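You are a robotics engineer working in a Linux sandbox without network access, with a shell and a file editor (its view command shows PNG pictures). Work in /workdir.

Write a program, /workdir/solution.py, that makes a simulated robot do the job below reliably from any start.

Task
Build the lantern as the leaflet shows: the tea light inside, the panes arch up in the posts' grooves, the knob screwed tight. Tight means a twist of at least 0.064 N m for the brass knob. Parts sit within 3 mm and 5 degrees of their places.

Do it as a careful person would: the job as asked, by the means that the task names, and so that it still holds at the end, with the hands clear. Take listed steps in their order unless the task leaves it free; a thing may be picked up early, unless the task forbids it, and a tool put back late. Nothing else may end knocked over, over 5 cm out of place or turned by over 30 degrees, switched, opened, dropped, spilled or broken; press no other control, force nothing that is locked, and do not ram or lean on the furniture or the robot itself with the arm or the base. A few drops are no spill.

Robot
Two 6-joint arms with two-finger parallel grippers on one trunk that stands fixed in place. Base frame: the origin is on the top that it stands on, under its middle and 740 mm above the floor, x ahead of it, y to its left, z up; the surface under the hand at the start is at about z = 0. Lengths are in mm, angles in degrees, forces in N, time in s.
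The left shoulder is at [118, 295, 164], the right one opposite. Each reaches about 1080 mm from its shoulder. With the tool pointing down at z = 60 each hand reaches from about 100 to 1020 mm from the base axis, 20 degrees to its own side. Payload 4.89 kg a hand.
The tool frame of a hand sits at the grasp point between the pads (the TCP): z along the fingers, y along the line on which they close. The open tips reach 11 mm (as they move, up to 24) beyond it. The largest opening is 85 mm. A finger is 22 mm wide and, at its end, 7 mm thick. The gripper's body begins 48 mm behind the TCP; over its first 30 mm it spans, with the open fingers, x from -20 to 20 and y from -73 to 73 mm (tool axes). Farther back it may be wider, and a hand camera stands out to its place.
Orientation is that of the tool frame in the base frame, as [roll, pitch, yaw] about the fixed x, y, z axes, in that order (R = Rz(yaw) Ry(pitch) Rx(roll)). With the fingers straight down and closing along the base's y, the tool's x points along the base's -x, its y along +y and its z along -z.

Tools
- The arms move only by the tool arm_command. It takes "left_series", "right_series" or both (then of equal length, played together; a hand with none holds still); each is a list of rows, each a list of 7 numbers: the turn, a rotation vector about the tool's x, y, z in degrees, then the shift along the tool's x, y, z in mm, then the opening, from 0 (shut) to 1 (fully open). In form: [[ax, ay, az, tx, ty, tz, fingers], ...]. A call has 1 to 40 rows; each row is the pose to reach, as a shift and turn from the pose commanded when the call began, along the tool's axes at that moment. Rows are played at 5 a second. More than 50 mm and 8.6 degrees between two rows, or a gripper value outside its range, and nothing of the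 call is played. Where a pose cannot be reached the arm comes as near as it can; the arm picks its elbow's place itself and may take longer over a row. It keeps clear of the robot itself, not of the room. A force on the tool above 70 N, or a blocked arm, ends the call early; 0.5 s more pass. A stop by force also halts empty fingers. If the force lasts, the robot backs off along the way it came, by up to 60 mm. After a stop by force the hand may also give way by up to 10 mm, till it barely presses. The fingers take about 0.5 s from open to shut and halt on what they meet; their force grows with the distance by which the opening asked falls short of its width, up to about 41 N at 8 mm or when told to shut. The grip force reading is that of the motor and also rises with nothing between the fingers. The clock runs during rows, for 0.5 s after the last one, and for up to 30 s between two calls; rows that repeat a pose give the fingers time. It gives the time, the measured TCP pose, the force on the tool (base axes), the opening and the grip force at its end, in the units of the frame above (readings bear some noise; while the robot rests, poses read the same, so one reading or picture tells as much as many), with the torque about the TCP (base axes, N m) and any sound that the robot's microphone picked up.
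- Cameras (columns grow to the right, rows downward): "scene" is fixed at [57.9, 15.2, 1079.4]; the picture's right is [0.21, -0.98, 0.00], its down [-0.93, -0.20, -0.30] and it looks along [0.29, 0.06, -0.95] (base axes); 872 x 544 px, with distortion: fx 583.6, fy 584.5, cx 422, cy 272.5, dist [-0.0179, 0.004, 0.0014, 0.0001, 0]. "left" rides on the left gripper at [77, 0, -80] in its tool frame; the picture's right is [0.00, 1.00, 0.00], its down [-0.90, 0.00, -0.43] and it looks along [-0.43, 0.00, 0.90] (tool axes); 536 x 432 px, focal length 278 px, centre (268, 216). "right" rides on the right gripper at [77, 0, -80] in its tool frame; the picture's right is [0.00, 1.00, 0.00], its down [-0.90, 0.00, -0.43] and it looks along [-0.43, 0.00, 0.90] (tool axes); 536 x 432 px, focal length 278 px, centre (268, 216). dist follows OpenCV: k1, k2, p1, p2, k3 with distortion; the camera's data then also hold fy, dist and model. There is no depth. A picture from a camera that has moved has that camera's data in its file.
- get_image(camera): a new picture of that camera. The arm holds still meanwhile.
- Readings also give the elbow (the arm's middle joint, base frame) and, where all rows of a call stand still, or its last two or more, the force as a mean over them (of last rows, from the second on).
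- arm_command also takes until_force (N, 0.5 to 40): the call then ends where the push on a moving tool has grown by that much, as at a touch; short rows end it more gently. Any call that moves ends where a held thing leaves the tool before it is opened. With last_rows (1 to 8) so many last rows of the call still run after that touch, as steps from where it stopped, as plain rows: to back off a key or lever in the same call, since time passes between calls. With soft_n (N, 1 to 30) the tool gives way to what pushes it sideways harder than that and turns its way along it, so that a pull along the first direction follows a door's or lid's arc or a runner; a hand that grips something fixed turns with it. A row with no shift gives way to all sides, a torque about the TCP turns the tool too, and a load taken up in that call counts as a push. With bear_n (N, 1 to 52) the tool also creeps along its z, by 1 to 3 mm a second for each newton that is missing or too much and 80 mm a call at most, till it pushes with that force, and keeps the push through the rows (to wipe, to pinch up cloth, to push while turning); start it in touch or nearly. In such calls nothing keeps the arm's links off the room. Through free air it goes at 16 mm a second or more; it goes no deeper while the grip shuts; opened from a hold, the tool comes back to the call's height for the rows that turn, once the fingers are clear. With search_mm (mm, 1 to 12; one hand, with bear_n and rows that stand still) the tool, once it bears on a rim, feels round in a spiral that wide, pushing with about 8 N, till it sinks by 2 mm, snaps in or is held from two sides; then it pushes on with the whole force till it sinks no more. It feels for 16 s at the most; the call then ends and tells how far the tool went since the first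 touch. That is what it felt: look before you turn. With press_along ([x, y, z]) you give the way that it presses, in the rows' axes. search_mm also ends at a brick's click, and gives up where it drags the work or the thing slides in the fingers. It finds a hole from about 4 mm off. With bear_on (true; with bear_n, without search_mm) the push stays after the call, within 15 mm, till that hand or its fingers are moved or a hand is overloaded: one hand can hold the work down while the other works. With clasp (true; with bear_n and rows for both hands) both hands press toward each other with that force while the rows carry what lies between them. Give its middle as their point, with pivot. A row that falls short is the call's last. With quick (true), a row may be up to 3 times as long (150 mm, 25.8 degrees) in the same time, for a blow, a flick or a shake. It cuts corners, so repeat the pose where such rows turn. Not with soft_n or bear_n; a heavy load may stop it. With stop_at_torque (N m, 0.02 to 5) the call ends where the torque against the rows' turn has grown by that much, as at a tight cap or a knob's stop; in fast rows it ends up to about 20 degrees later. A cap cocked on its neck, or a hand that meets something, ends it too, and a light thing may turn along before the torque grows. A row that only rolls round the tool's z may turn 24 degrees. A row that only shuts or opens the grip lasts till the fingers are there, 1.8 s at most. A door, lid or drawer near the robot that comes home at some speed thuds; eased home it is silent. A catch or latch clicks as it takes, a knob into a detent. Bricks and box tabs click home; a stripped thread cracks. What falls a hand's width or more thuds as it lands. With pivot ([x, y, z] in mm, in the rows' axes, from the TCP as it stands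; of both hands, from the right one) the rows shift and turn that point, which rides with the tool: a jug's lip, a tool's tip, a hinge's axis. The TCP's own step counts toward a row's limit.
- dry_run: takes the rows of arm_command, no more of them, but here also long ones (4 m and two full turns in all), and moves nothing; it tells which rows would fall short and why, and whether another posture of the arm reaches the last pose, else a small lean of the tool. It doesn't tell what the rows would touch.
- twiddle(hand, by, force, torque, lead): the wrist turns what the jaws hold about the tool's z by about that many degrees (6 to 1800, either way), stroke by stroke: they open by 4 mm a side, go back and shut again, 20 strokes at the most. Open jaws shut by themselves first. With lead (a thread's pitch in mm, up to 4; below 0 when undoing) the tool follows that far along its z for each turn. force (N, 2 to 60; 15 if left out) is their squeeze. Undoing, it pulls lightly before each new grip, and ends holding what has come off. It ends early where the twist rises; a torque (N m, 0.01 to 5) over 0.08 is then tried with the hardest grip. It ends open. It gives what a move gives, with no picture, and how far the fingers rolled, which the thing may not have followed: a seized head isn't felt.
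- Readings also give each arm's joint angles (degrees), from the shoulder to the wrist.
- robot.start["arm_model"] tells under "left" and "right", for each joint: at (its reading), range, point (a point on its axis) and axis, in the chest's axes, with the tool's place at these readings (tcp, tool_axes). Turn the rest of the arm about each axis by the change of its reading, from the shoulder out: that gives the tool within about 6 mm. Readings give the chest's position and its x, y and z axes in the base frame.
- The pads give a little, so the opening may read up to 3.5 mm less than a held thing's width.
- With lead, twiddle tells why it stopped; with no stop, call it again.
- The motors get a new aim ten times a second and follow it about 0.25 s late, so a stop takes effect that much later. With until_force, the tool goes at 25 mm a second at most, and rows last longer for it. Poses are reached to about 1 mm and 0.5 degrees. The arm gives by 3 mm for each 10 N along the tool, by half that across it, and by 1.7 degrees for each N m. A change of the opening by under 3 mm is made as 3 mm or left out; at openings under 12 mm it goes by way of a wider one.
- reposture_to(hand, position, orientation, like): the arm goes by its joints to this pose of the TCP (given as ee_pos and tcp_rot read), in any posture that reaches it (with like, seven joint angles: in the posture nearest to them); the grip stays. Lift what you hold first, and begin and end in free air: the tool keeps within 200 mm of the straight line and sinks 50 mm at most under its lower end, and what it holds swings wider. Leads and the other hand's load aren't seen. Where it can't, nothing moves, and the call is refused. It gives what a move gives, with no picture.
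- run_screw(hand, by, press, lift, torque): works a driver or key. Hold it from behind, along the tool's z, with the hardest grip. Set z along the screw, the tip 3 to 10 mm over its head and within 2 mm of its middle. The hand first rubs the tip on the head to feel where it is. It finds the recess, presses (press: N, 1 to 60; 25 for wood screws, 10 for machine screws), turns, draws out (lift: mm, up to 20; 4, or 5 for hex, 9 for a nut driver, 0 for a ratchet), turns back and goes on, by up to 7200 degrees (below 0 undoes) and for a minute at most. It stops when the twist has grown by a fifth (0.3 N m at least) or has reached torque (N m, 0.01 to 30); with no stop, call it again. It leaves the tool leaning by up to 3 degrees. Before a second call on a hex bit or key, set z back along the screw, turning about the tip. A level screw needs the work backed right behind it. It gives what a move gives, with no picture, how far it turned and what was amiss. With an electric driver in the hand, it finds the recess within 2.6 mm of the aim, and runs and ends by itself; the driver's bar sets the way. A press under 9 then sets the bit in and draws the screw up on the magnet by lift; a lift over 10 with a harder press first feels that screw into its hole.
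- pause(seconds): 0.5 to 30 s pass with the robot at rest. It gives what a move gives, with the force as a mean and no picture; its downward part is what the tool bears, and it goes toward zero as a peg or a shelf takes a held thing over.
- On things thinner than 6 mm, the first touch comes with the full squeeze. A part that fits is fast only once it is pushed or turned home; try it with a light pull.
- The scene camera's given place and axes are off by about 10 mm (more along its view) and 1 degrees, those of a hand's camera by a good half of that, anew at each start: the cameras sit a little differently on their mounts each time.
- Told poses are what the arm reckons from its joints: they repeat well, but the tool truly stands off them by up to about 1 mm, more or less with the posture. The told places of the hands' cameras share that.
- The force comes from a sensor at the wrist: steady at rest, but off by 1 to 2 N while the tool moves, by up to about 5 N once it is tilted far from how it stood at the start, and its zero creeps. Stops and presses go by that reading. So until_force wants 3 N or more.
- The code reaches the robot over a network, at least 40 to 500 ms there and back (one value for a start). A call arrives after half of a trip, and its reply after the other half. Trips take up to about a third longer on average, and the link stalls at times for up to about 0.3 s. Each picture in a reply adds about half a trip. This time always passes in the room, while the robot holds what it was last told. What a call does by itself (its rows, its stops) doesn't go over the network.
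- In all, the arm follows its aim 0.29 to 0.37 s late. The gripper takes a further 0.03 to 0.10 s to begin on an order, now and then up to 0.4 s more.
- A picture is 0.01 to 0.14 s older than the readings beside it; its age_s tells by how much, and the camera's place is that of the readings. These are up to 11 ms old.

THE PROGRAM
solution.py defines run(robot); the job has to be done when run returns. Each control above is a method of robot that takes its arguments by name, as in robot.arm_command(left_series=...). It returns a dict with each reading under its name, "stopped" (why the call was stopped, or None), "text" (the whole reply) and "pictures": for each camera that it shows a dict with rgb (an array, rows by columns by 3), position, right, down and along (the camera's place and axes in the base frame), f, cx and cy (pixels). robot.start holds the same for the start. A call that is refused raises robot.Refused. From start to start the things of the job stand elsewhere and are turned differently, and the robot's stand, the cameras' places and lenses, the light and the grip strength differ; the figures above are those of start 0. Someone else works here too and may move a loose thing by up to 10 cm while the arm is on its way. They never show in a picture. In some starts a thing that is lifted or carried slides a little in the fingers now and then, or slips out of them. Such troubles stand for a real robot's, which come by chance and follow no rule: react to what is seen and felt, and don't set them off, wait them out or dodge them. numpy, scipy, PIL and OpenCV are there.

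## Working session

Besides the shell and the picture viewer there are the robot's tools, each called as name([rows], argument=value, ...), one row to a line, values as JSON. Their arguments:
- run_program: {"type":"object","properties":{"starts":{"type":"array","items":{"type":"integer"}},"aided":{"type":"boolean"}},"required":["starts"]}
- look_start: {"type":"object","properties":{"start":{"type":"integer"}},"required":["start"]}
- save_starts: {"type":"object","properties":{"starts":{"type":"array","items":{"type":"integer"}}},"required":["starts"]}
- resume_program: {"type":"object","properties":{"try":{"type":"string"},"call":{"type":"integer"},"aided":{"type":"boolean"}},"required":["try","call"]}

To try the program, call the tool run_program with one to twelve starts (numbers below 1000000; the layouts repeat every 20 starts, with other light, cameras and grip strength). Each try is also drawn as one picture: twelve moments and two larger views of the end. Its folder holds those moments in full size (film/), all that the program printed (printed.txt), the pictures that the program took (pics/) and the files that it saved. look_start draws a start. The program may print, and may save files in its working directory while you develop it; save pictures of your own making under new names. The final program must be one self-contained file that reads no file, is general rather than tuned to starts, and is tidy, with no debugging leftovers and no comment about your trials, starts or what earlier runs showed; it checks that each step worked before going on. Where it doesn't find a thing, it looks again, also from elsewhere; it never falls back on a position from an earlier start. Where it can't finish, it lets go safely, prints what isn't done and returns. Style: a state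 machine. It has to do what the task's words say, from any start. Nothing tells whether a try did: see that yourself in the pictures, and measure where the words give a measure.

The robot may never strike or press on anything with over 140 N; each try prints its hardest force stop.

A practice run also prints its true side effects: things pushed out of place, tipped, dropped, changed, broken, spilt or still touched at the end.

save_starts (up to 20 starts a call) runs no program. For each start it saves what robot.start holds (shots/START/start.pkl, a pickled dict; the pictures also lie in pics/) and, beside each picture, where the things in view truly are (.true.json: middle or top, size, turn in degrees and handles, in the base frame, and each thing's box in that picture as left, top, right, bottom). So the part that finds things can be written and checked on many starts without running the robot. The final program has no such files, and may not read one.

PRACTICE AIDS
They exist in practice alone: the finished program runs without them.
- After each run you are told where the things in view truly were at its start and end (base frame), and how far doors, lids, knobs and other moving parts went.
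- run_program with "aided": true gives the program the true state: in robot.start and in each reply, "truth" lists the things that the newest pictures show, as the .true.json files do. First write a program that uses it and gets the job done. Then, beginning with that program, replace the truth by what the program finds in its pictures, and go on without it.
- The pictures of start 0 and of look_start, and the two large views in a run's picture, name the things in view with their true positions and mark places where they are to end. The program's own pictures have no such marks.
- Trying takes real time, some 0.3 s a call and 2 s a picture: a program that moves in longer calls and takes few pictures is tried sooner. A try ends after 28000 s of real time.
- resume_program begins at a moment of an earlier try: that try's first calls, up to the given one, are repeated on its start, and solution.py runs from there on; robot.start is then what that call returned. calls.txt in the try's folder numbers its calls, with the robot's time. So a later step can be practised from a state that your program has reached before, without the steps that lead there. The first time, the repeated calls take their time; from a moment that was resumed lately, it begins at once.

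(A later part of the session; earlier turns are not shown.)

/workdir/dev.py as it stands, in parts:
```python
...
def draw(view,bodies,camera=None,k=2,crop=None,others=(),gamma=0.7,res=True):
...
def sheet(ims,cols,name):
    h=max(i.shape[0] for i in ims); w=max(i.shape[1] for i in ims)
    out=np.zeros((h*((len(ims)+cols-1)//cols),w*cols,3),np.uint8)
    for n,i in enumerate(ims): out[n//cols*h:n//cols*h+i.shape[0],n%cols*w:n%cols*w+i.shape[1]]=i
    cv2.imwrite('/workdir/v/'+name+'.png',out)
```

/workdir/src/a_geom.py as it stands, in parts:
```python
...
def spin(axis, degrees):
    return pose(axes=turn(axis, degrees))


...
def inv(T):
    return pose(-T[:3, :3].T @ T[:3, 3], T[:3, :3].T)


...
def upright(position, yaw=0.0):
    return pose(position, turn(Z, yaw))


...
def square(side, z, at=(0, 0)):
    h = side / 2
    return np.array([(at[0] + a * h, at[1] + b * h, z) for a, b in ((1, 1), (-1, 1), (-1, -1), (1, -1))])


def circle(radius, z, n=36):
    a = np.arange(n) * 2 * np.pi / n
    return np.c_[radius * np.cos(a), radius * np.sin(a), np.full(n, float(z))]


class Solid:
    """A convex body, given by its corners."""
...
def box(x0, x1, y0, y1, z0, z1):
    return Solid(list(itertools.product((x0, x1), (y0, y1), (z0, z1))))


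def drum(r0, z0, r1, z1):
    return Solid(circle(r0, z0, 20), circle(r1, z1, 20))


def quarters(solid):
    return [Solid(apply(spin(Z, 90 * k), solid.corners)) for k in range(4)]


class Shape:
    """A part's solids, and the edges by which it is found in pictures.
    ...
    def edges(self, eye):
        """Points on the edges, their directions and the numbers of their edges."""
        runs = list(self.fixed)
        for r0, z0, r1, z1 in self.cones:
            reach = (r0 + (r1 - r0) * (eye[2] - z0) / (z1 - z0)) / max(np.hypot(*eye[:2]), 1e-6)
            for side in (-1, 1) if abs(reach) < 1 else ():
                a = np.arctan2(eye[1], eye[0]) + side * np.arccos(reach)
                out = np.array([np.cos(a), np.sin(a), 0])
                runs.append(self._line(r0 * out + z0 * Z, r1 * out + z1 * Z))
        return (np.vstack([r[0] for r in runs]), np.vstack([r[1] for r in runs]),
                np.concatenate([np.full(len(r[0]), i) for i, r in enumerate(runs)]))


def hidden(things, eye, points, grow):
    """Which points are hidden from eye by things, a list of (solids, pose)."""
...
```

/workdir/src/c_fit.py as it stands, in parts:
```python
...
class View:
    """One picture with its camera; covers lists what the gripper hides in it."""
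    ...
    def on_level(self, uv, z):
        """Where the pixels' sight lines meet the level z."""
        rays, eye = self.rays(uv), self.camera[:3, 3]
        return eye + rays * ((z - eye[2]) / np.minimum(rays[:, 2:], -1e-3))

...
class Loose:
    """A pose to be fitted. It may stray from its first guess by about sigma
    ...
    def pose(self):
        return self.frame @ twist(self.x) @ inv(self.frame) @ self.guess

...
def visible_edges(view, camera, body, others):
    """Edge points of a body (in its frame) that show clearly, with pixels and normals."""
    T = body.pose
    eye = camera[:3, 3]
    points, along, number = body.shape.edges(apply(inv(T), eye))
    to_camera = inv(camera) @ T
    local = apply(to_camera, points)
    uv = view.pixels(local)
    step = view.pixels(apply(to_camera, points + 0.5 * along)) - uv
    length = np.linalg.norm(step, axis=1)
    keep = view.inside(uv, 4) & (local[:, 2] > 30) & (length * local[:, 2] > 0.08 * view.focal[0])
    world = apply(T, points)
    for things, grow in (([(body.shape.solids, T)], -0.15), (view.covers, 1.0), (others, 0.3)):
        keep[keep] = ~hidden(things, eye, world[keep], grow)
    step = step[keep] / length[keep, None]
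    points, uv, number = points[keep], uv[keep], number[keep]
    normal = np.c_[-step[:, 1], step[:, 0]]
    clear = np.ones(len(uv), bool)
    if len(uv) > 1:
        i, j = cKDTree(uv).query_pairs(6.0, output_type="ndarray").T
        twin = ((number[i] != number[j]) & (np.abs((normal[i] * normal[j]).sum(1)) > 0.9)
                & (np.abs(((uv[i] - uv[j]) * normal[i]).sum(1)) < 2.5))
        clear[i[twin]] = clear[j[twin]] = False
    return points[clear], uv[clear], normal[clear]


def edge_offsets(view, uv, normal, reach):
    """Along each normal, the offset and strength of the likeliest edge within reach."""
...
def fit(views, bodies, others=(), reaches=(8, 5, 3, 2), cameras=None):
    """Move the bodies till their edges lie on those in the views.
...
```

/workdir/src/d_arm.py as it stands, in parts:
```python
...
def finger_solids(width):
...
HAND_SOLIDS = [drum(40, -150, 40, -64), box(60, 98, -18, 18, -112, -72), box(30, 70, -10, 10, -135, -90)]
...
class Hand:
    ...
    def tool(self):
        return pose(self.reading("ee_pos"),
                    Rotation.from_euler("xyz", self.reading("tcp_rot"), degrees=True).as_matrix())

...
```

run_program(starts=[0,2,5,8], aided=true)

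```text
start 0: the program ran to its end; ended at 95 s after 81 calls; force stops 0; side effects: none; picture: runs/006_start0/film.png
truly, at the start (base frame, mm): brass candle holder middle [219.0, 208.0, 15.0], turned 39.0 degrees; battery tea light middle [300.0, 185.0, 36.0], turned -15.0 degrees; grooved post middle [375.0, 305.0, 69.0], turned -90.0 degrees; grooved post middle [445.0, 305.0, 69.0], turned 0.0 degrees; grooved post middle [375.0, 235.0, 69.0], turned 0.0 degrees; grooved post middle [445.0, 235.0, 69.0], turned 180.0 degrees; stamped acetate pane middle [448.0, -110.0, 61.0], turned -90.0 degrees; stamped acetate pane middle [378.0, -110.0, 61.0], turned -90.0 degrees; stamped acetate pane middle [448.0, -220.0, 61.0], turned -90.0 degrees; stamped acetate pane middle [378.0, -220.0, 61.0], turned -90.0 degrees; square lantern frame middle [295.0, -90.0, 16.0], turned -90.0 degrees; lantern roof middle [239.0, 48.0, 38.0], turned -22.0 degrees; brass knob middle [217.0, 331.0, 13.0], turned 105.0 degrees; lantern leaflet middle [637.0, -14.0, 133.0], turned -92.0 degrees; lantern foot middle [385.0, 55.0, 19.0], turned -90.0 degrees; lantern board middle [375.0, 55.0, 14.0], turned -90.0 degrees
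truly, at the end (base frame, mm): brass candle holder middle [219.0, 208.0, 15.0], turned 39.0 degrees; battery tea light middle [300.0, 185.0, 36.0], turned -15.0 degrees; grooved post middle [375.0, 305.0, 69.0], turned -90.0 degrees; grooved post middle [445.0, 305.0, 69.0], turned 0.0 degrees; grooved post middle [375.0, 235.0, 69.0], turned 0.0 degrees; grooved post middle [445.0, 235.0, 69.0], turned 180.0 degrees; stamped acetate pane middle [448.0, -110.0, 61.0], turned -90.0 degrees; stamped acetate pane middle [378.0, -110.0, 61.0], turned -90.0 degrees; stamped acetate pane middle [448.0, -220.0, 61.0], turned -90.0 degrees; stamped acetate pane middle [378.0, -220.0, 61.0], turned -90.0 degrees; square lantern frame middle [295.0, -90.0, 16.0], turned -90.0 degrees; lantern roof middle [239.0, 48.0, 38.0], turned -22.0 degrees; brass knob middle [217.0, 331.0, 13.0], turned 105.0 degrees
no view knob [217. 331.  13.]
no view knob [217. 331.  13.]

start 2: the program ran to its end; ended at 115 s after 79 calls; force stops 0; side effects: none; picture: runs/006_start2/film.png
truly, at the start (base frame, mm): brass candle holder middle [282.0, 286.0, 19.0], turned -133.0 degrees; battery tea light middle [219.0, -27.0, 32.0], turned -49.0 degrees; grooved post middle [375.0, 255.0, 69.0], turned -90.0 degrees; grooved post middle [445.0, 255.0, 69.0], turned 0.0 degrees; grooved post middle [375.0, 185.0, 69.0], turned 0.0 degrees; grooved post middle [445.0, 185.0, 69.0], turned -180.0 degrees; stamped acetate pane middle [448.0, -160.0, 61.0], turned -90.0 degrees; stamped acetate pane middle [378.0, -160.0, 61.0], turned -90.0 degrees; stamped acetate pane middle [448.0, -270.0, 61.0], turned -90.0 degrees; stamped acetate pane middle [378.0, -270.0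, 61.0], turned -90.0 degrees; square lantern frame middle [295.0, -140.0, 16.0], turned -90.0 degrees; lantern roof middle [292.0, -272.0, 38.0], turned -90.0 degrees; brass knob middle [236.0, 139.0, 22.0], turned -168.0 degrees; lantern leaflet middle [638.0, -56.0, 133.0], turned -89.0 degrees; lantern foot middle [385.0, 5.0, 19.0], turned -90.0 degrees; lantern board middle [375.0, 5.0, 14.0], turned -90.0 degrees
truly, at the end (base frame, mm): brass candle holder middle [282.0, 286.0, 19.0], turned -133.0 degrees; battery tea light middle [219.0, -27.0, 32.0], turned -49.0 degrees; grooved post middle [375.0, 255.0, 69.0], turned -90.0 degrees; grooved post middle [445.0, 255.0, 69.0], turned 0.0 degrees; grooved post middle [375.0, 185.0, 69.0], turned 0.0 degrees; grooved post middle [445.0, 185.0, 69.0], turned -180.0 degrees; stamped acetate pane middle [448.0, -160.0, 61.0], turned -90.0 degrees; stamped acetate pane middle [378.0, -160.0, 61.0], turned -90.0 degrees; stamped acetate pane middle [448.0, -270.0, 61.0], turned -90.0 degrees; stamped acetate pane middle [378.0, -270.0, 61.0], turned -90.0 degrees; square lantern frame middle [295.0, -140.0, 16.0], turned -90.0 degrees; lantern roof middle [292.0, -272.0, 38.0], turned -90.0 degrees; brass knob middle [236.0, 139.0, 22.0], turned -168.0 degrees

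start 5: the program ran to its end; ended at 94 s after 79 calls; force stops 0; side effects: none; picture: runs/006_start5/film.png
truly, at the start (base frame, mm): brass candle holder middle [501.0, 272.0, 19.0], turned 145.0 degrees; battery tea light middle [194.0, 297.0, 19.0], turned 84.0 degrees; grooved post middle [375.0, 255.0, 69.0], turned -90.0 degrees; grooved post middle [445.0, 255.0, 69.0], turned 0.0 degrees; grooved post middle [375.0, 185.0, 69.0], turned 0.0 degrees; grooved post middle [445.0, 185.0, 69.0], turned 180.0 degrees; stamped acetate pane middle [448.0, -160.0, 61.0], turned -90.0 degrees; stamped acetate pane middle [378.0, -160.0, 61.0], turned -90.0 degrees; stamped acetate pane middle [448.0, -270.0, 61.0], turned -90.0 degrees; stamped acetate pane middle [378.0, -270.0, 61.0], turned -90.0 degrees; square lantern frame middle [214.0, 68.0, 14.0], turned 7.0 degrees; lantern roof middle [273.0, -181.0, 38.0], turned -101.0 degrees; brass knob middle [210.0, -70.0, 13.0], turned -115.0 degrees; lantern leaflet middle [637.0, -2.0, 133.0], turned -91.0 degrees; lantern foot middle [385.0, 5.0, 19.0], turned -90.0 degrees; lantern board middle [375.0, 5.0, 14.0], turned -90.0 degrees
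truly, at the end (base frame, mm): brass candle holder middle [501.0, 272.0, 19.0], turned 145.0 degrees; battery tea light middle [194.0, 297.0, 19.0], turned 84.0 degrees; grooved post middle [375.0, 255.0, 69.0], turned -90.0 degrees; grooved post middle [445.0, 255.0, 69.0], turned 0.0 degrees; grooved post middle [375.0, 185.0, 69.0], turned 0.0 degrees; grooved post middle [445.0, 185.0, 69.0], turned 180.0 degrees; stamped acetate pane middle [448.0, -160.0, 61.0], turned -90.0 degrees; stamped acetate pane middle [378.0, -160.0, 61.0], turned -90.0 degrees; stamped acetate pane middle [448.0, -270.0, 61.0], turned -90.0 degrees; stamped acetate pane middle [378.0, -270.0, 61.0], turned -90.0 degrees; square lantern frame middle [214.0, 68.0, 14.0], turned 7.0 degrees; lantern roof middle [273.0, -181.0, 38.0], turned -101.0 degrees; brass knob middle [210.0, -70.0, 13.0], turned -115.0 degrees
no view light [194. 297.  19.]
no view light [194. 297.  19.]

start 8: the program ran to its end; ended at 118 s after 80 calls; force stops 0; side effects: none; picture: runs/006_start8/film.png
truly, at the start (base frame, mm): brass candle holder middle [206.0, 310.0, 10.0], turned -157.0 degrees; battery tea light middle [259.0, 227.0, 36.0], turned -159.0 degrees; grooved post middle [375.0, 305.0, 69.0], turned -90.0 degrees; grooved post middle [445.0, 305.0, 69.0], turned 0.0 degrees; grooved post middle [375.0, 235.0, 69.0], turned 0.0 degrees; grooved post middle [445.0, 235.0, 69.0], turned 180.0 degrees; stamped acetate pane middle [448.0, -110.0, 61.0], turned -90.0 degrees; stamped acetate pane middle [378.0, -110.0, 61.0], turned -90.0 degrees; stamped acetate pane middle [448.0, -220.0, 61.0], turned -90.0 degrees; stamped acetate pane middle [378.0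, -220.0, 61.0], turned -90.0 degrees; square lantern frame middle [237.0, -87.0, 16.0], turned 126.0 degrees; lantern roof middle [528.0, -222.0, 36.0], turned -2.0 degrees; brass knob middle [286.0, 94.0, 22.0], turned 33.0 degrees; lantern leaflet middle [641.0, 134.0, 133.0], turned -92.0 degrees; lantern foot middle [385.0, 55.0, 19.0], turned -90.0 degrees; lantern board middle [375.0, 55.0, 14.0], turned -90.0 degrees
truly, at the end (base frame, mm): brass candle holder middle [206.0, 310.0, 10.0], turned -157.0 degrees; battery tea light middle [259.0, 227.0, 36.0], turned -159.0 degrees; grooved post middle [375.0, 305.0, 69.0], turned -90.0 degrees; grooved post middle [445.0, 305.0, 69.0], turned 0.0 degrees; grooved post middle [375.0, 235.0, 69.0], turned 0.0 degrees; grooved post middle [445.0, 235.0, 69.0], turned 180.0 degrees; stamped acetate pane middle [448.0, -110.0, 61.0], turned -90.0 degrees; stamped acetate pane middle [378.0, -110.0, 61.0], turned -90.0 degrees; stamped acetate pane middle [448.0, -220.0, 61.0], turned -90.0 degrees; stamped acetate pane middle [378.0, -220.0, 61.0], turned -90.0 degrees; square lantern frame middle [237.0, -87.0, 16.0], turned 126.0 degrees; lantern roof middle [528.0, -222.0, 36.0], turned -2.0 degrees; brass knob middle [286.0, 94.0, 22.0], turned 33.0 degrees
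```

```bash
cd /workdir; ls runs
```

```text
002_start1
003_start1
004_start1
005_start1
006_start0
006_start2
006_start5
006_start8
```

```bash
cd /workdir && cat > src/b_parts.py <<'EOF'
# ------------------------------------------------------------------ the kit
# Each part's frame lies in the middle of its underside, z up; the foot's lies
# in the middle of its top, with x away from the robot and y toward the posts.

BOARD_TOP, FOOT_TOP = 9.0, 29.0
CORNERS = [(40, 40), (-40, 40), (-40, -40), (40, -40)]
GROOVE = [(8, 1.5), (3.5, 1.5), (3.5, -1.5), (8, -1.5)]
POST_OUTLINE = [(8, -8)] + GROOVE[::-1] + [(8, 8)] + [(y, x) for x, y in GROOVE] + [(-8, 8), (-8, -8)]


def ring_wall(outer, inner, z0, z1):
    a, b = circle(outer, 0, 12), circle(inner, 0, 12)
    return [Solid(*[np.array([a[i - 1], a[i], b[i - 1], b[i]]) + z * Z for z in (z0, z1)]) for i in range(12)]


def uprights(low, high):
    return list(zip(low, high))


FOOT = Shape([box(-58, 58, -58, 58, -20, 0)],
             loops=[square(116, 0), square(116, -20)] + [square(16.4, 0, c) for c in CORNERS], rings=[(22.4, 0)])


def holder(R=22, r=19.6, h=20, floor=3):
    return Shape([drum(R, 0, R, floor)] + ring_wall(R, r / 0.966, 0, h),
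                 rings=[(R, h), (r, h), (R, 0), (r, floor)], cones=[(R, 0, R, h)], step=2.0)


def light(R=19, h=38):
    return Shape([drum(R, 0, R, h), drum(5, h, 3, 54)], rings=[(R, h), (R, 0)], cones=[(R, 0, R, h)], step=2.0)


def knob(R=12, h=18, top=26):
    return Shape([Solid(circle(R, 0, 20), circle(R, h, 20), [top * Z])],
                 rings=[(R, h), (R, 0)], cones=[(R, 0, R, h), (R, h, 0, top)], step=1.2)


def frame(side=106, window=60, h=14, plate=6):
    s, w = side / 2, window / 2
    return Shape(quarters(box(w, s, -s, s, h - plate, h)) + quarters(box(s - 4, s, -s, s, 0, h)),
                 loops=[square(side, h), square(side, 0), square(window, h), square(window, h - plate)],
                 lines=uprights(square(side, 0), square(side, h)))


def roof(side=94, plug=5, eave=7, block=32, neck=32, top=46):
    return Shape([Solid(square(59, 0), square(59, plug)), Solid(square(side, plug), square(side, eave), square(block, neck)),
                  Solid(square(block, neck), square(block, top)), drum(3, top, 3, 58)],
                 loops=[square(side, plug), square(side, eave), square(block, neck), square(block, top)],
                 lines=uprights(square(side, eave), square(block, neck)) + uprights(square(block, neck), square(block, top)),
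                 cones=[(3, top, 3, 58)])


HOLDER, LIGHT, KNOB, FRAME, ROOF = holder(), light(), knob(), frame(), roof()
POST = Shape([box(-8, 8, -8, 8, 0, 120)], loops=[[(x, y, 120) for x, y in POST_OUTLINE], square(16, 0)],
             lines=uprights(square(16, 0), square(16, 120)), step=1.5)
PANE = Shape([box(-36, 36, -0.1, 0.1, 0, 104)], loops=[[(36, 0, 0), (36, 0, 104), (-36, 0, 104), (-36, 0, 0)]])

EOF
cat >> dev.py <<'EOF'
def load(path):
    d=pickle.load(open(path,'rb')); st=d['start']; nom={}
    for h in('left','right'):
        T=pose(st[h+'_ee_pos'],Rotation.from_euler('xyz',st[h+'_tcp_rot'],degrees=True).as_matrix())
        nom[h]=inv(T)@View(st['pictures'][h]).camera
    views=[]
    for s in d['shots']:
        v=View(s['pic'],[(finger_solids(w)+HAND_SOLIDS[:1],T) for w,T in zip(s['widths'],s['tools'])])
        v.tag,v.side,v.truth=s['tag'],s['side'],s['truth']
        if v.side!='scene':
            v.tool=s['tools'][v.side=='right']; v.camera=v.tool@nom[v.side]
        views.append(v)
    return views,st,nom
def tr(st,n): return [t for t in st['truth'] if n in t['name']]
def calib(views,st,nom,verbose=True):
    c=tr(st,'foot')[0]['centre']; out={}
    for h in nom:
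        vs=[v for v in views if v.side==h and v.tag=='cal']
        F=Loose(upright((c[0],c[1],29)),(5,5,1,0,0,2),shape=FOOT)
        mount=Loose(np.eye(4),(5,5,5,.7,.7,.7))
        wob=[Loose(np.eye(4),(.3,.3,.3,.05,.05,.05)) for v in vs]
        fit(vs,[F],cameras=[[mount,w] for w in wob],reaches=(16,12,8,5,3,2,2))
        if verbose: print(h,F.x,round(F.support,2),mount.x,mount.spread)
        for v in views:
            if v.side==h: v.camera=v.camera@mount.pose
        out[h]=F.pose
    return out
EOF
cat > t4.py <<'EOF'
from dev import *
ims=[]
for s in (0,2,5,8):
    views,st,nom=load(f'runs/006_start{s}/shots.pkl')
    calib(views,st,nom)
    for n,sh,hh in (('holder',HOLDER,10),('light',LIGHT,27),('knob',KNOB,13),('frame',FRAME,7),('roof',ROOF,29)):
        t=tr(st,n)[0]; vs=[v for v in views if v.tag==n]
        if not vs or t['tilt']>30: continue
        b=Loose(upright(np.array(t['centre'])-hh*Z,t['yaw']),(3,3,3,10,10,5),shape=sh)
        fit(vs,[b],reaches=(10,8,6,4,3,2,2))
        print('  ',n,t['tilt'],b.x,round(b.support,2))
        if (s,n) in((2,'holder'),(0,'light'),(2,'knob'),(2,'frame'),(2,'roof'),(8,'holder')): ims+=[draw(v,[b],k=5,crop=400) for v in vs]
sheet(ims,4,'a')
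EOF
python3 t4.py
```

```text
left [-0.99 -0.01 -0.03  0.   -0.   -0.12] 0.95 [ -1.24  -3.86 -10.77  -0.51  -0.17  -0.38] [0.55 0.44 0.54 0.07 0.12 0.23]
right [ 0.26 -0.07  0.32  0.   -0.   -0.09] 0.97 [ 2.14 -4.44  3.37  0.33 -0.24  0.34] [0.47 0.39 0.53 0.07 0.11 0.22]
   holder 15 [  0.28  -1.81   6.76 -13.05   1.93   0.46] 0.54
   light 0 [-0.41  0.53 -2.19  2.04 -1.41 -8.87] 0.82
   frame 0 [-0.02  0.3   0.37  0.46  0.47  0.01] 1.0
   roof 0 [-1.41 -0.13  2.95  0.42  0.44 -0.34] 0.55
left [-0.27  0.17  0.09  0.   -0.    0.24] 0.97 [-4.82  5.66  7.4  -0.29 -0.17 -0.35] [0.42 0.4  0.53 0.07 0.12 0.22]
right [ 0.01 -0.22  0.15  0.   -0.   -0.24] 0.97 [-0.82 -0.68 -4.08 -0.09 -0.87  0.22] [0.49 0.41 0.53 0.07 0.12 0.22]
   holder 0 [ 0.16 -0.07  0.87  0.27 -0.12  5.61] 0.88
   light 22 [  5.3    8.81  -0.97  15.92 -13.27   9.8 ] 0.92
   knob 0 [ 0.35  0.32 -1.53  3.31  0.18 15.54] 0.93
   frame 0 [ 0.12 -0.21  0.04 -0.07  0.   -0.2 ] 0.92
   roof 0 [-0.01 -0.02  2.82  0.2   0.2  -0.33] 0.76
left [ 0.2  -0.02  0.46  0.   -0.    0.08] 0.96 [ 1.62  0.01  3.63 -0.58 -0.07 -0.58] [0.48 0.42 0.52 0.07 0.12 0.22]
right [ 0.16 -0.38  0.5  -0.    0.    0.04] 0.98 [ 5.53 -0.05 18.39 -0.02  0.1   0.18] [0.38 0.35 0.52 0.07 0.11 0.21]
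   holder 0 [-0.97 -0.43  0.35 -0.47  1.96 -3.73] 0.74
   knob 0 [ -1.12  -0.87  -1.81  -3.41   1.1  -11.54] 0.77
   frame 7 [ 1.17 -0.22  0.25 -0.97 -6.64  0.42] 0.86
   roof 0 [ 0.14 -0.18  3.07  0.05 -0.03  0.07] 0.73
left [-0.54  0.14  0.1   0.    0.    0.14] 0.97 [ 5.14 -3.73  3.3  -0.08  0.74 -0.04] [0.46 0.39 0.52 0.06 0.11 0.21]
right [-0.75  0.09 -0.12  0.   -0.   -0.13] 0.97 [ 1.23  1.2   8.01 -0.11 -0.03 -0.11] [0.43 0.4  0.53 0.07 0.11 0.22]
   holder 0 [ 0.63 -0.51  0.31  1.45 -0.03  4.08] 0.93
   light 0 [ -0.49  -0.22  -2.5   -0.64   2.05 -10.48] 0.87
   knob 0 [ -1.19  -0.41  -1.58  -2.81   1.69 -13.49] 0.86
   frame 0 [ 0.31  0.83  0.64  0.04  0.23 -0.54] 0.86
   roof 15 [-8.1  -0.04  2.02 -0.46 13.32  0.12] 0.65
```

View /workdir/v/a.png

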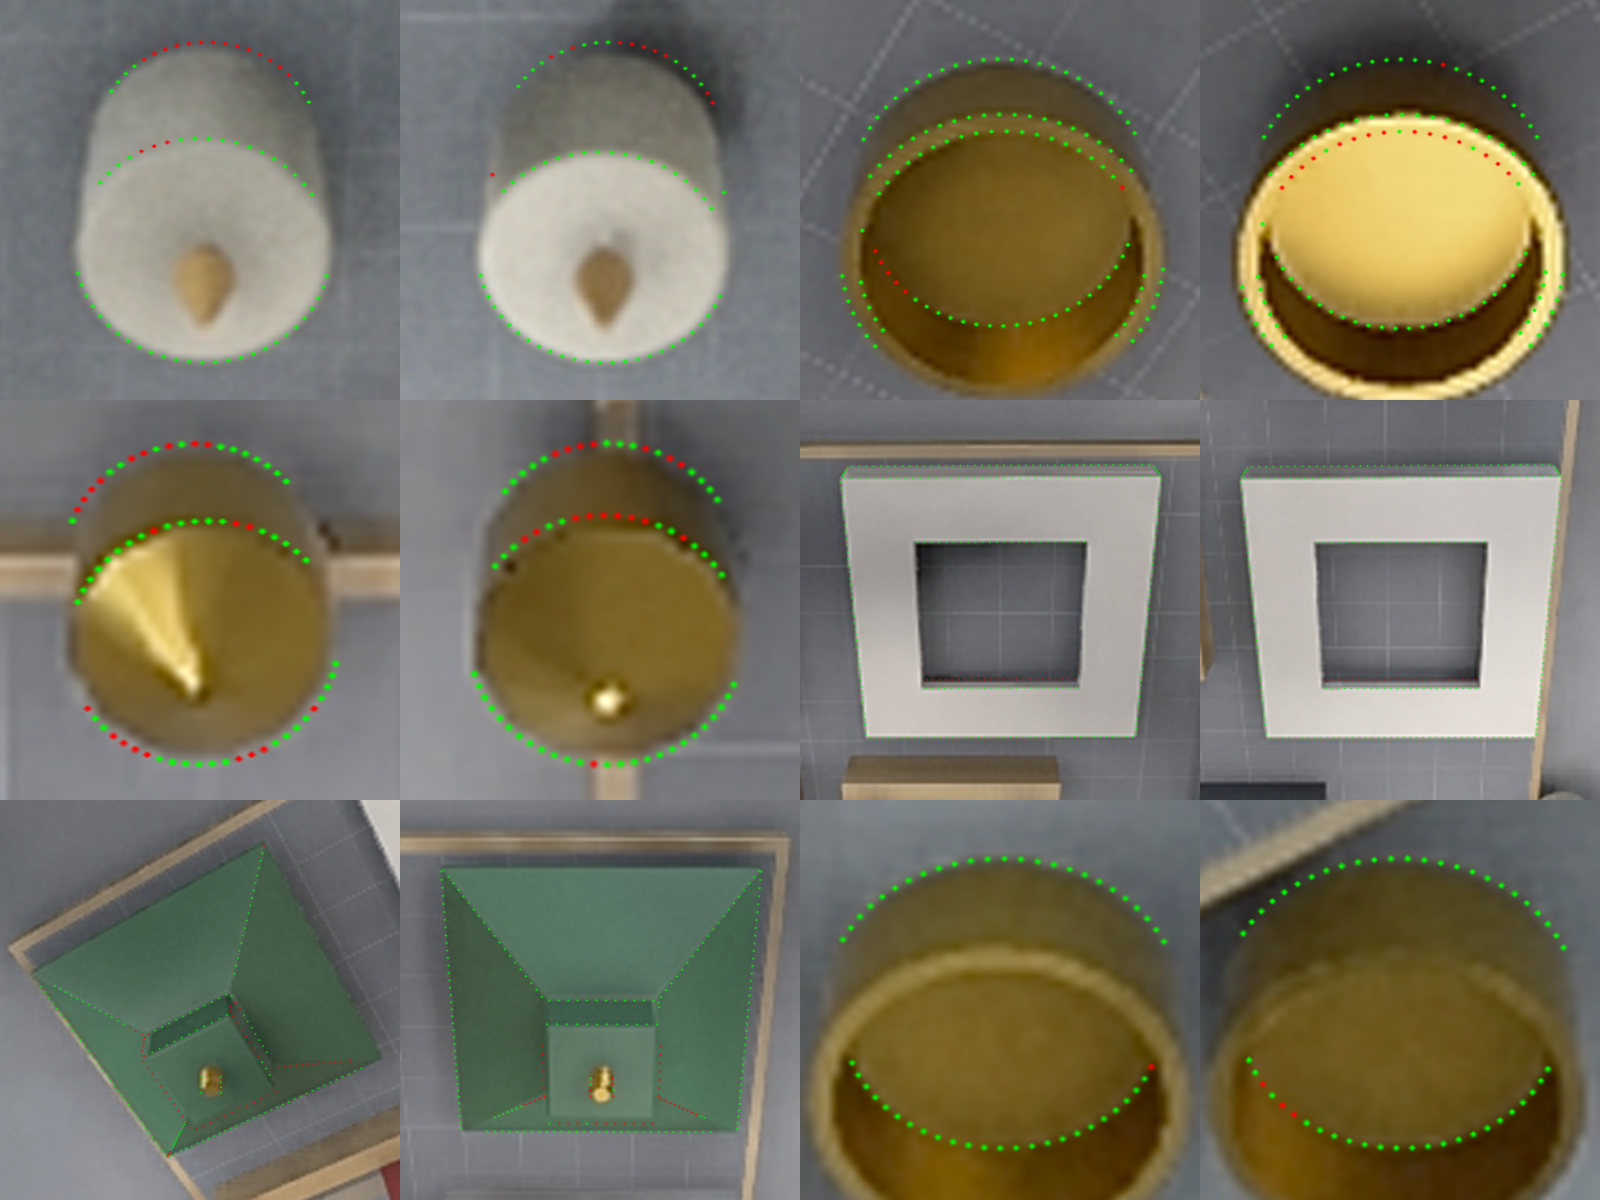

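```bash
cd /workdir && python3 - <<'EOF'
s=open('/workdir/src/c_fit.py').read()
s=s.replace('''        twin = ((number[i] != number[j]) & (np.abs((normal[i] * normal[j]).sum(1)) > 0.9)
                & (np.abs(((uv[i] - uv[j]) * normal[i]).sum(1)) < 2.5))
        clear[i[twin]] = clear[j[twin]] = False
''','''        apart = np.abs(((uv[i] - uv[j]) * normal[i]).sum(1))
        twin = ((number[i] != number[j]) & (np.abs((normal[i] * normal[j]).sum(1)) > 0.97)
                & (apart > 0.7) & (apart < 2.4))
        clear[j[twin]] = False
        if not body.shape.cones:
            clear[i[twin]] = False
''')
open('/workdir/src/c_fit.py','w').write(s)
s=open('/workdir/src/a_geom.py').read()
s=s.replace('''        runs = list(self.fixed)
''','''        runs = []
''').replace('''        return (np.vstack([r[0] for r in runs])''','''        runs += self.fixed
        return (np.vstack([r[0] for r in runs])''')
open('/workdir/src/a_geom.py','w').write(s)
s=open('/workdir/dev.py').read()
s=s.replace("(5,5,5,.7,.7,.7)","(6,6,9,.6,.6,.5)")
open('/workdir/dev.py','w').write(s)
EOF
cat > t5.py <<'EOF'
from dev import *
data={}
for s in (0,2,5,8):
    views,st,nom=load(f'runs/006_start{s}/shots.pkl'); calib(views,st,nom,False); data[s]=(views,st)
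def score(fn,P,n,hh):
    sh=fn(**P); tot=0;N=0
    for s,(views,st) in data.items():
        t=tr(st,n)[0]; vs=[v for v in views if v.tag==n]
        if not vs or t['tilt']>0: continue
        b=Loose(upright(np.array(t['centre'])-hh*Z,t['yaw']),(2,2,0.01,0,0,2),shape=sh)
        fit(vs,[b],reaches=(3,2))
        for v in vs:
            p,uv,nn=visible_edges(v,v.camera,b,[])
            off,stg=edge_offsets(v,uv,nn,3)
            tot+=(np.exp(-.5*(off/.6)**2)*(stg/3).clip(0,1)).sum(); N+=len(off)
    return tot/N
for n,fn,hh,P in (('holder',holder,10,dict(R=22,r=19.6,h=20,floor=3)),('light',light,27,dict(R=19,h=36)),('knob',knob,13,dict(R=12,h=16,top=26)),('frame',frame,7,dict(side=106,window=60,h=14,plate=6)),('roof',roof,29,dict(side=94,plug=7,eave=9,block=30,neck=34,top=48))):
    best=score(fn,P,n,hh)
    for st_ in (1,.5,.25):
        for rep in range(2):
            for k in P:
                for d in (st_,-st_):
                    while True:
                        Q=dict(P); Q[k]+=d; sc=score(fn,Q,n,hh)
                        if sc>best+1e-3: best,P=sc,Q
                        else: break
    print(n,P,best,flush=True)
EOF
time python3 t5.py
```

```text
holder {'R': 21.75, 'r': 19.85, 'h': 20, 'floor': 2.75} 0.6905389842634535
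light {'R': 18.75, 'h': 35.5} 0.8108757090549131
knob {'R': 11.5, 'h': 16.25, 'top': 26} 0.8710824108801811
frame {'side': 106, 'window': 59.75, 'h': 14.25, 'plate': 2} 0.9037595199636405
roof {'side': 94, 'plug': 10, 'eave': 9.75, 'block': 29.5, 'neck': 33, 'top': 47.5} 0.791585442998204
real	0m15.522s
user	0m15.380s
sys	0m0.336s
```

```bash
cd /workdir && cat > t6.py <<'EOF'
from dev import *
import collections
def norm(v):
    ys,xs=np.mgrid[0:v.size[1]:8,0:v.size[0]:8]; uv=np.c_[xs.ravel(),ys.ravel()]
    P=v.on_level(uv,0); ok=(P[:,0]>80)&(P[:,0]<560)&(np.abs(P[:,1])<480)
    ok[ok]=~hidden(v.covers,v.camera[:3,3],P[ok],3)
    ref=np.median(v.smooth[uv[ok,1],uv[ok,0]],0)
    n=(v.smooth+3)/(ref+3)
    return ref,np.dstack([np.log(n[...,0]/n[...,1]),np.log(n[...,1]/n[...,2]),n.mean(2)])
ims=[]
for s in range(20):
    d=pickle.load(open(f'shots/{s}/start.pkl','rb')); v=View(d['pictures']['scene'])
    ref,f=norm(v)
    T=json.load(open(f'shots/{s}/pics/000_scene.true.json'))['things']
    o=[]
    for n in('holder','knob','light','frame','roof','foot'):
        b=[t for t in T if n in t['name']][0]['box']; l,t,r,bt=b
        if n=='frame':
            a=f[t:bt,l:r].reshape(-1,3); a=a[a[:,2]>=np.percentile(a[:,2],70)]
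        else:
            w=(r-l)//4; h=(bt-t)//4; a=f[t+h:bt-h,l+w:r-w].reshape(-1,3)
        o.append(np.median(a,0))
    print(s,ref.round(),*o)
for s in (0,2,5,8):
    views,st,nom=load(f'runs/006_start{s}/shots.pkl')
    for v in views[:2]:
        ref,f=norm(v); print(ref)
        ims.append(v.rgb[:,:,::-1])
        if s==5:
            k=(f*[300,200,100]+[100,60,0]).clip(0,255).astype(np.uint8); ims+=[cv2.cvtColor(k[...,i],8) for i in (1,)]
sheet(ims[:9],3,'a')
EOF
python3 t6.py
```

```text
0 [104. 110. 114.] [0.3  1.07 1.03] [0.28 1.02 0.58] [0.09 0.13 1.8 ] [0.07 0.06 1.92] [-0.4   0.35  0.7 ] [ 0.02 -0.03  0.59]
1 [100. 100. 100.] [0.27 1.1  1.32] [0.3  1.26 0.58] [0.08 0.13 1.91] [0.05 0.07 1.99] [-0.39  0.33  0.72] [ 0.01 -0.02  0.63]
2 [89. 88. 90.] [0.32 1.25 0.66] [0.25 1.   0.64] [0.06 0.13 1.98] [0.04 0.07 1.92] [-0.4   0.35  0.75] [-0.   -0.02  0.56]
3 [85. 87. 87.] [0.28 1.11 1.3 ] [0.29 1.23 0.58] [0.08 0.13 1.98] [0.05 0.06 1.91] [-0.38  0.33  0.69] [ 0.01 -0.02  0.62]
4 [90. 89. 88.] [0.22 0.97 1.79] [0.29 1.27 0.57] [0.07 0.13 1.88] [0.04 0.06 1.9 ] [-0.41  0.33  0.67] [ 0.   -0.03  0.62]
5 [95. 91. 91.] [0.36 1.46 0.56] [0.28 1.27 0.57] [0.06 0.13 2.01] [0.04 0.08 2.14] [-0.43  0.38  0.67] [ 0.01 -0.    0.62]
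6 [92. 89. 86.] [0.3  1.14 1.02] [0.3  1.24 0.56] [0.07 0.11 2.  ] [0.05 0.04 1.89] [-0.4   0.34  0.58] [ 0.01 -0.04  0.66]
7 [94. 90. 88.] [0.25 1.07 1.63] [0.28 1.13 0.68] [0.06 0.14 2.03] [0.03 0.07 2.23] [-0.41  0.36  0.62] [ 0.   -0.01  0.62]
8 [89. 91. 92.] [0.29 1.13 1.02] [0.27 1.08 0.59] [0.07 0.14 1.85] [0.05 0.07 1.98] [-0.34  0.33  0.59] [ 0.   -0.01  0.62]
9 [98. 97. 93.] [0.25 0.93 0.91] [0.26 1.1  0.69] [0.05 0.11 1.34] [0.02 0.02 2.17] [-0.33  0.26  0.84] [-0.03 -0.07  0.63]
10 [88. 92. 93.] [0.31 1.17 1.  ] [0.29 1.11 0.62] [0.09 0.14 1.88] [0.07 0.08 1.76] [-0.41  0.35  0.46] [ 0.02 -0.02  0.57]
11 [96. 97. 98.] [0.3  1.1  1.11] [0.3  1.18 0.53] [0.09 0.13 1.78] [0.07 0.06 1.86] [-0.4   0.34  0.58] [ 0.03 -0.03  0.56]
12 [85. 86. 89.] [0.25 0.6  0.46] [0.28 1.14 0.65] [0.07 0.16 1.46] [0.05 0.07 2.16] [-0.45  0.38  0.66] [-0.   -0.02  0.61]
13 [104. 103. 103.] [0.22 1.04 1.66] [0.27 1.08 0.62] [0.07 0.14 2.  ] [0.05 0.07 1.85] [-0.39  0.35  0.63] [ 0.01 -0.02  0.62]
14 [101. 103. 108.] [0.3  1.11 0.9 ] [0.28 1.01 0.58] [0.07 0.14 1.91] [0.05 0.07 1.93] [-0.39  0.33  0.69] [ 0.   -0.02  0.6 ]
15 [92. 93. 94.] [0.3  1.14 1.06] [0.28 1.23 0.64] [0.07 0.14 1.99] [0.04 0.07 2.13] [-0.39  0.34  0.76] [ 0.01 -0.01  0.59]
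16 [100.  99.  95.] [0.29 1.13 1.06] [0.27 1.01 0.64] [0.06 0.12 2.01] [0.05 0.05 2.  ] [-0.39  0.33  0.67] [ 0.01 -0.03  0.6 ]
17 [87. 88. 93.] [0.34 1.22 0.72] [0.28 1.1  0.67] [0.09 0.15 1.52] [0.06 0.07 2.12] [-0.4   0.32  0.59] [ 0.02 -0.02  0.61]
18 [93. 94. 94.] [0.27 1.11 1.32] [0.29 1.12 0.63] [0.07 0.14 1.88] [0.05 0.06 2.2 ] [-0.39  0.33  0.61] [ 0.   -0.01  0.62]
19 [90. 88. 88.] [0.34 1.23 0.8 ] [0.29 1.22 0.64] [0.07 0.14 1.94] [0.06 0.08 1.97] [-0.41  0.38  0.67] [ 0.02 -0.    0.58]
[115.3  117.59 118.21]
[114.54 107.85 106.63]
[102.3  100.7  102.08]
[92.18 92.01 95.48]
[110.11 111.02 111.1 ]
[102.58 101.03 102.69]
[107.86 112.5  116.72]
[122.17 121.76 128.24]
```

View /workdir/v/a.png

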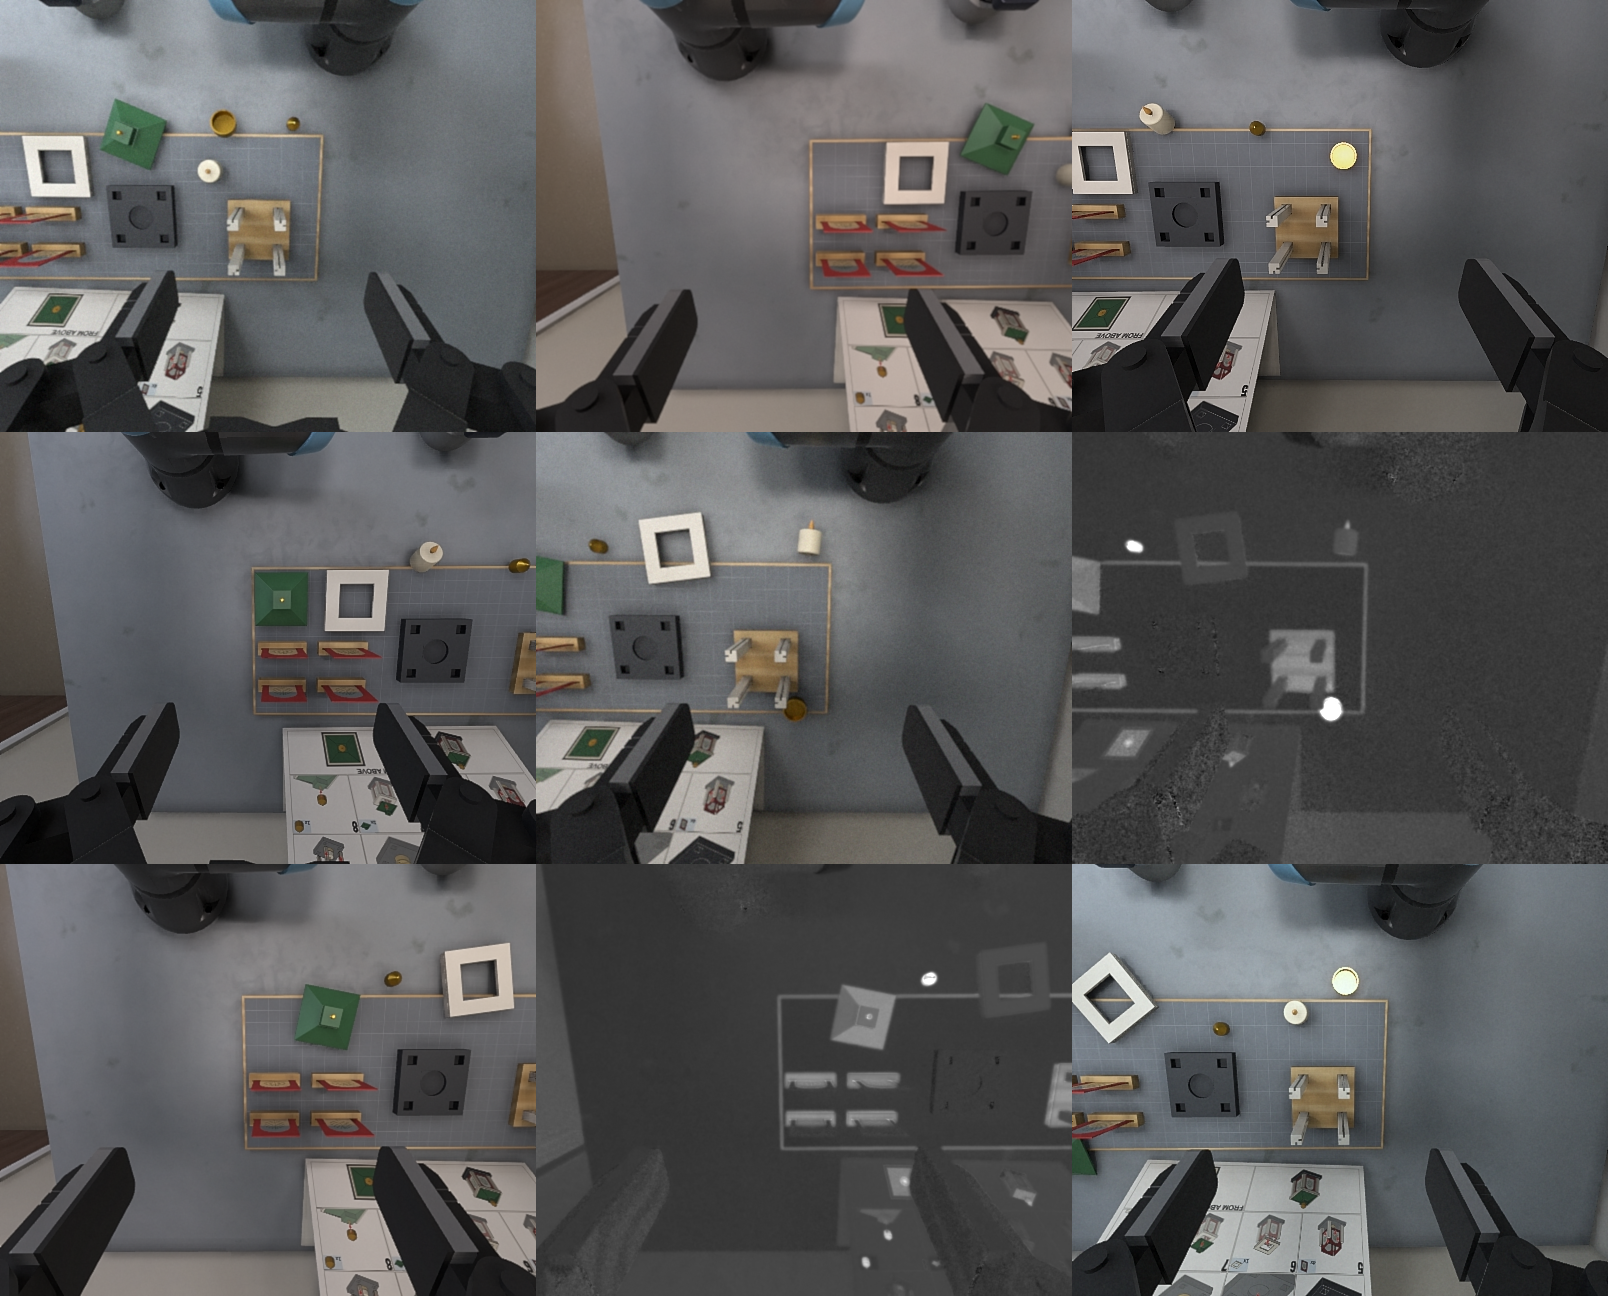

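```bash
cd /workdir && cat > t7.py <<'EOF'
from dev import *
data={}
for s in (0,2,5,8):
    views,st,nom=load(f'runs/006_start{s}/shots.pkl'); calib(views,st,nom,False); data[s]=(views,st)
def rect(a,b,z): return [(a/2,b/2,z),(-a/2,b/2,z),(-a/2,-b/2,z),(a/2,-b/2,z)]
def rack(a=100,b=100,h=23): return Shape([box(-a/2,a/2,-b/2,b/2,9,h)],loops=[rect(a,b,h),rect(a,b,9)])
def score(fn,P,tag,at,sig):
    sh=fn(**P); tot=0;N=0; xs=[]
    for s,(views,st) in data.items():
        F=np.array(tr(st,'foot')[0]['centre']); vs=[v for v in views if v.tag==tag]
        b=Loose(upright((F[0]+at[0],F[1]+at[1],0)),sig,shape=sh)
        fit(vs,[b],reaches=(4,3,2)); xs.append(b.x[:2])
        for v in vs:
            p,uv,nn=visible_edges(v,v.camera,b,[])
            off,stg=edge_offsets(v,uv,nn,3)
            tot+=(np.exp(-.5*(off/1.)**2)*(stg/3).clip(0,1)).sum(); N+=len(off)
    return tot/N,np.mean(xs,0)
for tag,at,P in (('post',(25,215),dict(a=100,b=100,h=23)),('pane',(-5,-165),dict(a=20,b=84,h=27))):
    best,x=score(rack,P,tag,at,(2,2,0,0,0,0))
    for st_ in (4,2,1):
        for rep in range(2):
            for k in P:
                for d in (st_,-st_):
                    while True:
                        Q=dict(P); Q[k]+=d; sc,xx=score(rack,Q,tag,at,(2,2,0,0,0,0))
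                        if sc>best+1e-3: best,P,x=sc,Q,xx
                        else: break
    print(tag,P,best,x)
ims=[]
for s in (2,5):
    views,st=data[s]
    vs=[v for v in views if v.tag=='post']
    bs=[Loose(upright(np.array(t['centre'])-60*Z,t['yaw']),(1,1,.5,1,1,1),shape=POST) for t in tr(st,'post')]
    for b in bs:
        sc=[]
        for k in range(4):
            c=Loose(b.guess@spin(Z,90*k),(1,1,.5,1,1,1),shape=POST); fit(vs,[c],others=[(POST.solids,o.pose) for o in bs if o is not b],reaches=(4,3,2)); sc.append(c)
        k=int(np.argmax([c.support for c in sc])); print(k,[round(c.support,2) for c in sc],sc[k].x); b.guess=b.frame=sc[k].pose
    if s==2: ims+=[draw(v,bs,k=4,crop=600) for v in vs[:1]]
    vs=[v for v in views if v.tag=='pane']
    bs=[Loose(upright(np.array(t['centre'])-52*Z,t['yaw']),(1,1,.5,2,.5,1),shape=PANE) for t in tr(st,'pane')]
    fit(vs,bs,reaches=(8,6,4,3,2))
    for b in bs: print(b.x,b.support)
    if s==2: ims+=[draw(v,bs,k=4,crop=600) for v in vs]
sheet(ims,3,'a')
EOF
python3 t7.py
```

```text
post {'a': 114, 'b': 100, 'h': 21} 0.4962496829784963 [-0.53 -0.06]
pane {'a': 24, 'b': 88, 'h': 27} 0.8436153212430209 [-0.16  0.12]
2 [0.84, 0.86, 0.88, 0.85] [ 0.53 -1.02 -0.62 -0.67 -0.35 -1.14]
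2 [0.79, 0.83, 0.85, 0.82] [-0.1   0.54 -0.35  0.23  0.24  1.74]
2 [0.82, 0.86, 0.88, 0.84] [ 0.03  1.03 -0.07  0.34  0.02  0.62]
2 [0.83, 0.86, 0.88, 0.85] [ 0.01 -0.42 -0.23 -0.16  0.06  1.46]
[-0.47 -0.76  0.08 -0.2  -0.34 -0.17] 0.6425855513307985
[-0.54 -0.05  0.06  0.13 -0.37  0.07] 0.6984126984126984
[-1.22 -1.46 -0.01 -0.32  0.25 -0.09] 0.6526717557251909
[-1.11  3.3   2.79  3.05  0.04 -0.78] 0.8108108108108109
2 [0.78, 0.81, 0.82, 0.8] [-0.1  -0.1   0.03  0.06 -0.06 -0.01]
2 [0.81, 0.83, 0.86, 0.83] [-0.67  0.5  -0.09  0.15  0.17  0.28]
2 [0.77, 0.81, 0.83, 0.8] [-0.33  0.58  0.34  0.12  0.13 -0.17]
2 [0.8, 0.82, 0.86, 0.82] [ 0.5  -0.29  0.28 -0.03 -0.09  0.63]
[ 0.25 -0.86 -0.43 -0.2  -0.21  0.08] 0.6052631578947368
[ 0.99 -1.02  0.51 -0.19 -0.45  0.02] 0.6716417910447762
[-0.17 -1.05 -0.03 -0.27  0.31  0.2 ] 0.7289377289377289
[ 0.59  3.06  0.79  2.54 -0.06 -1.53] 0.6636771300448431
```

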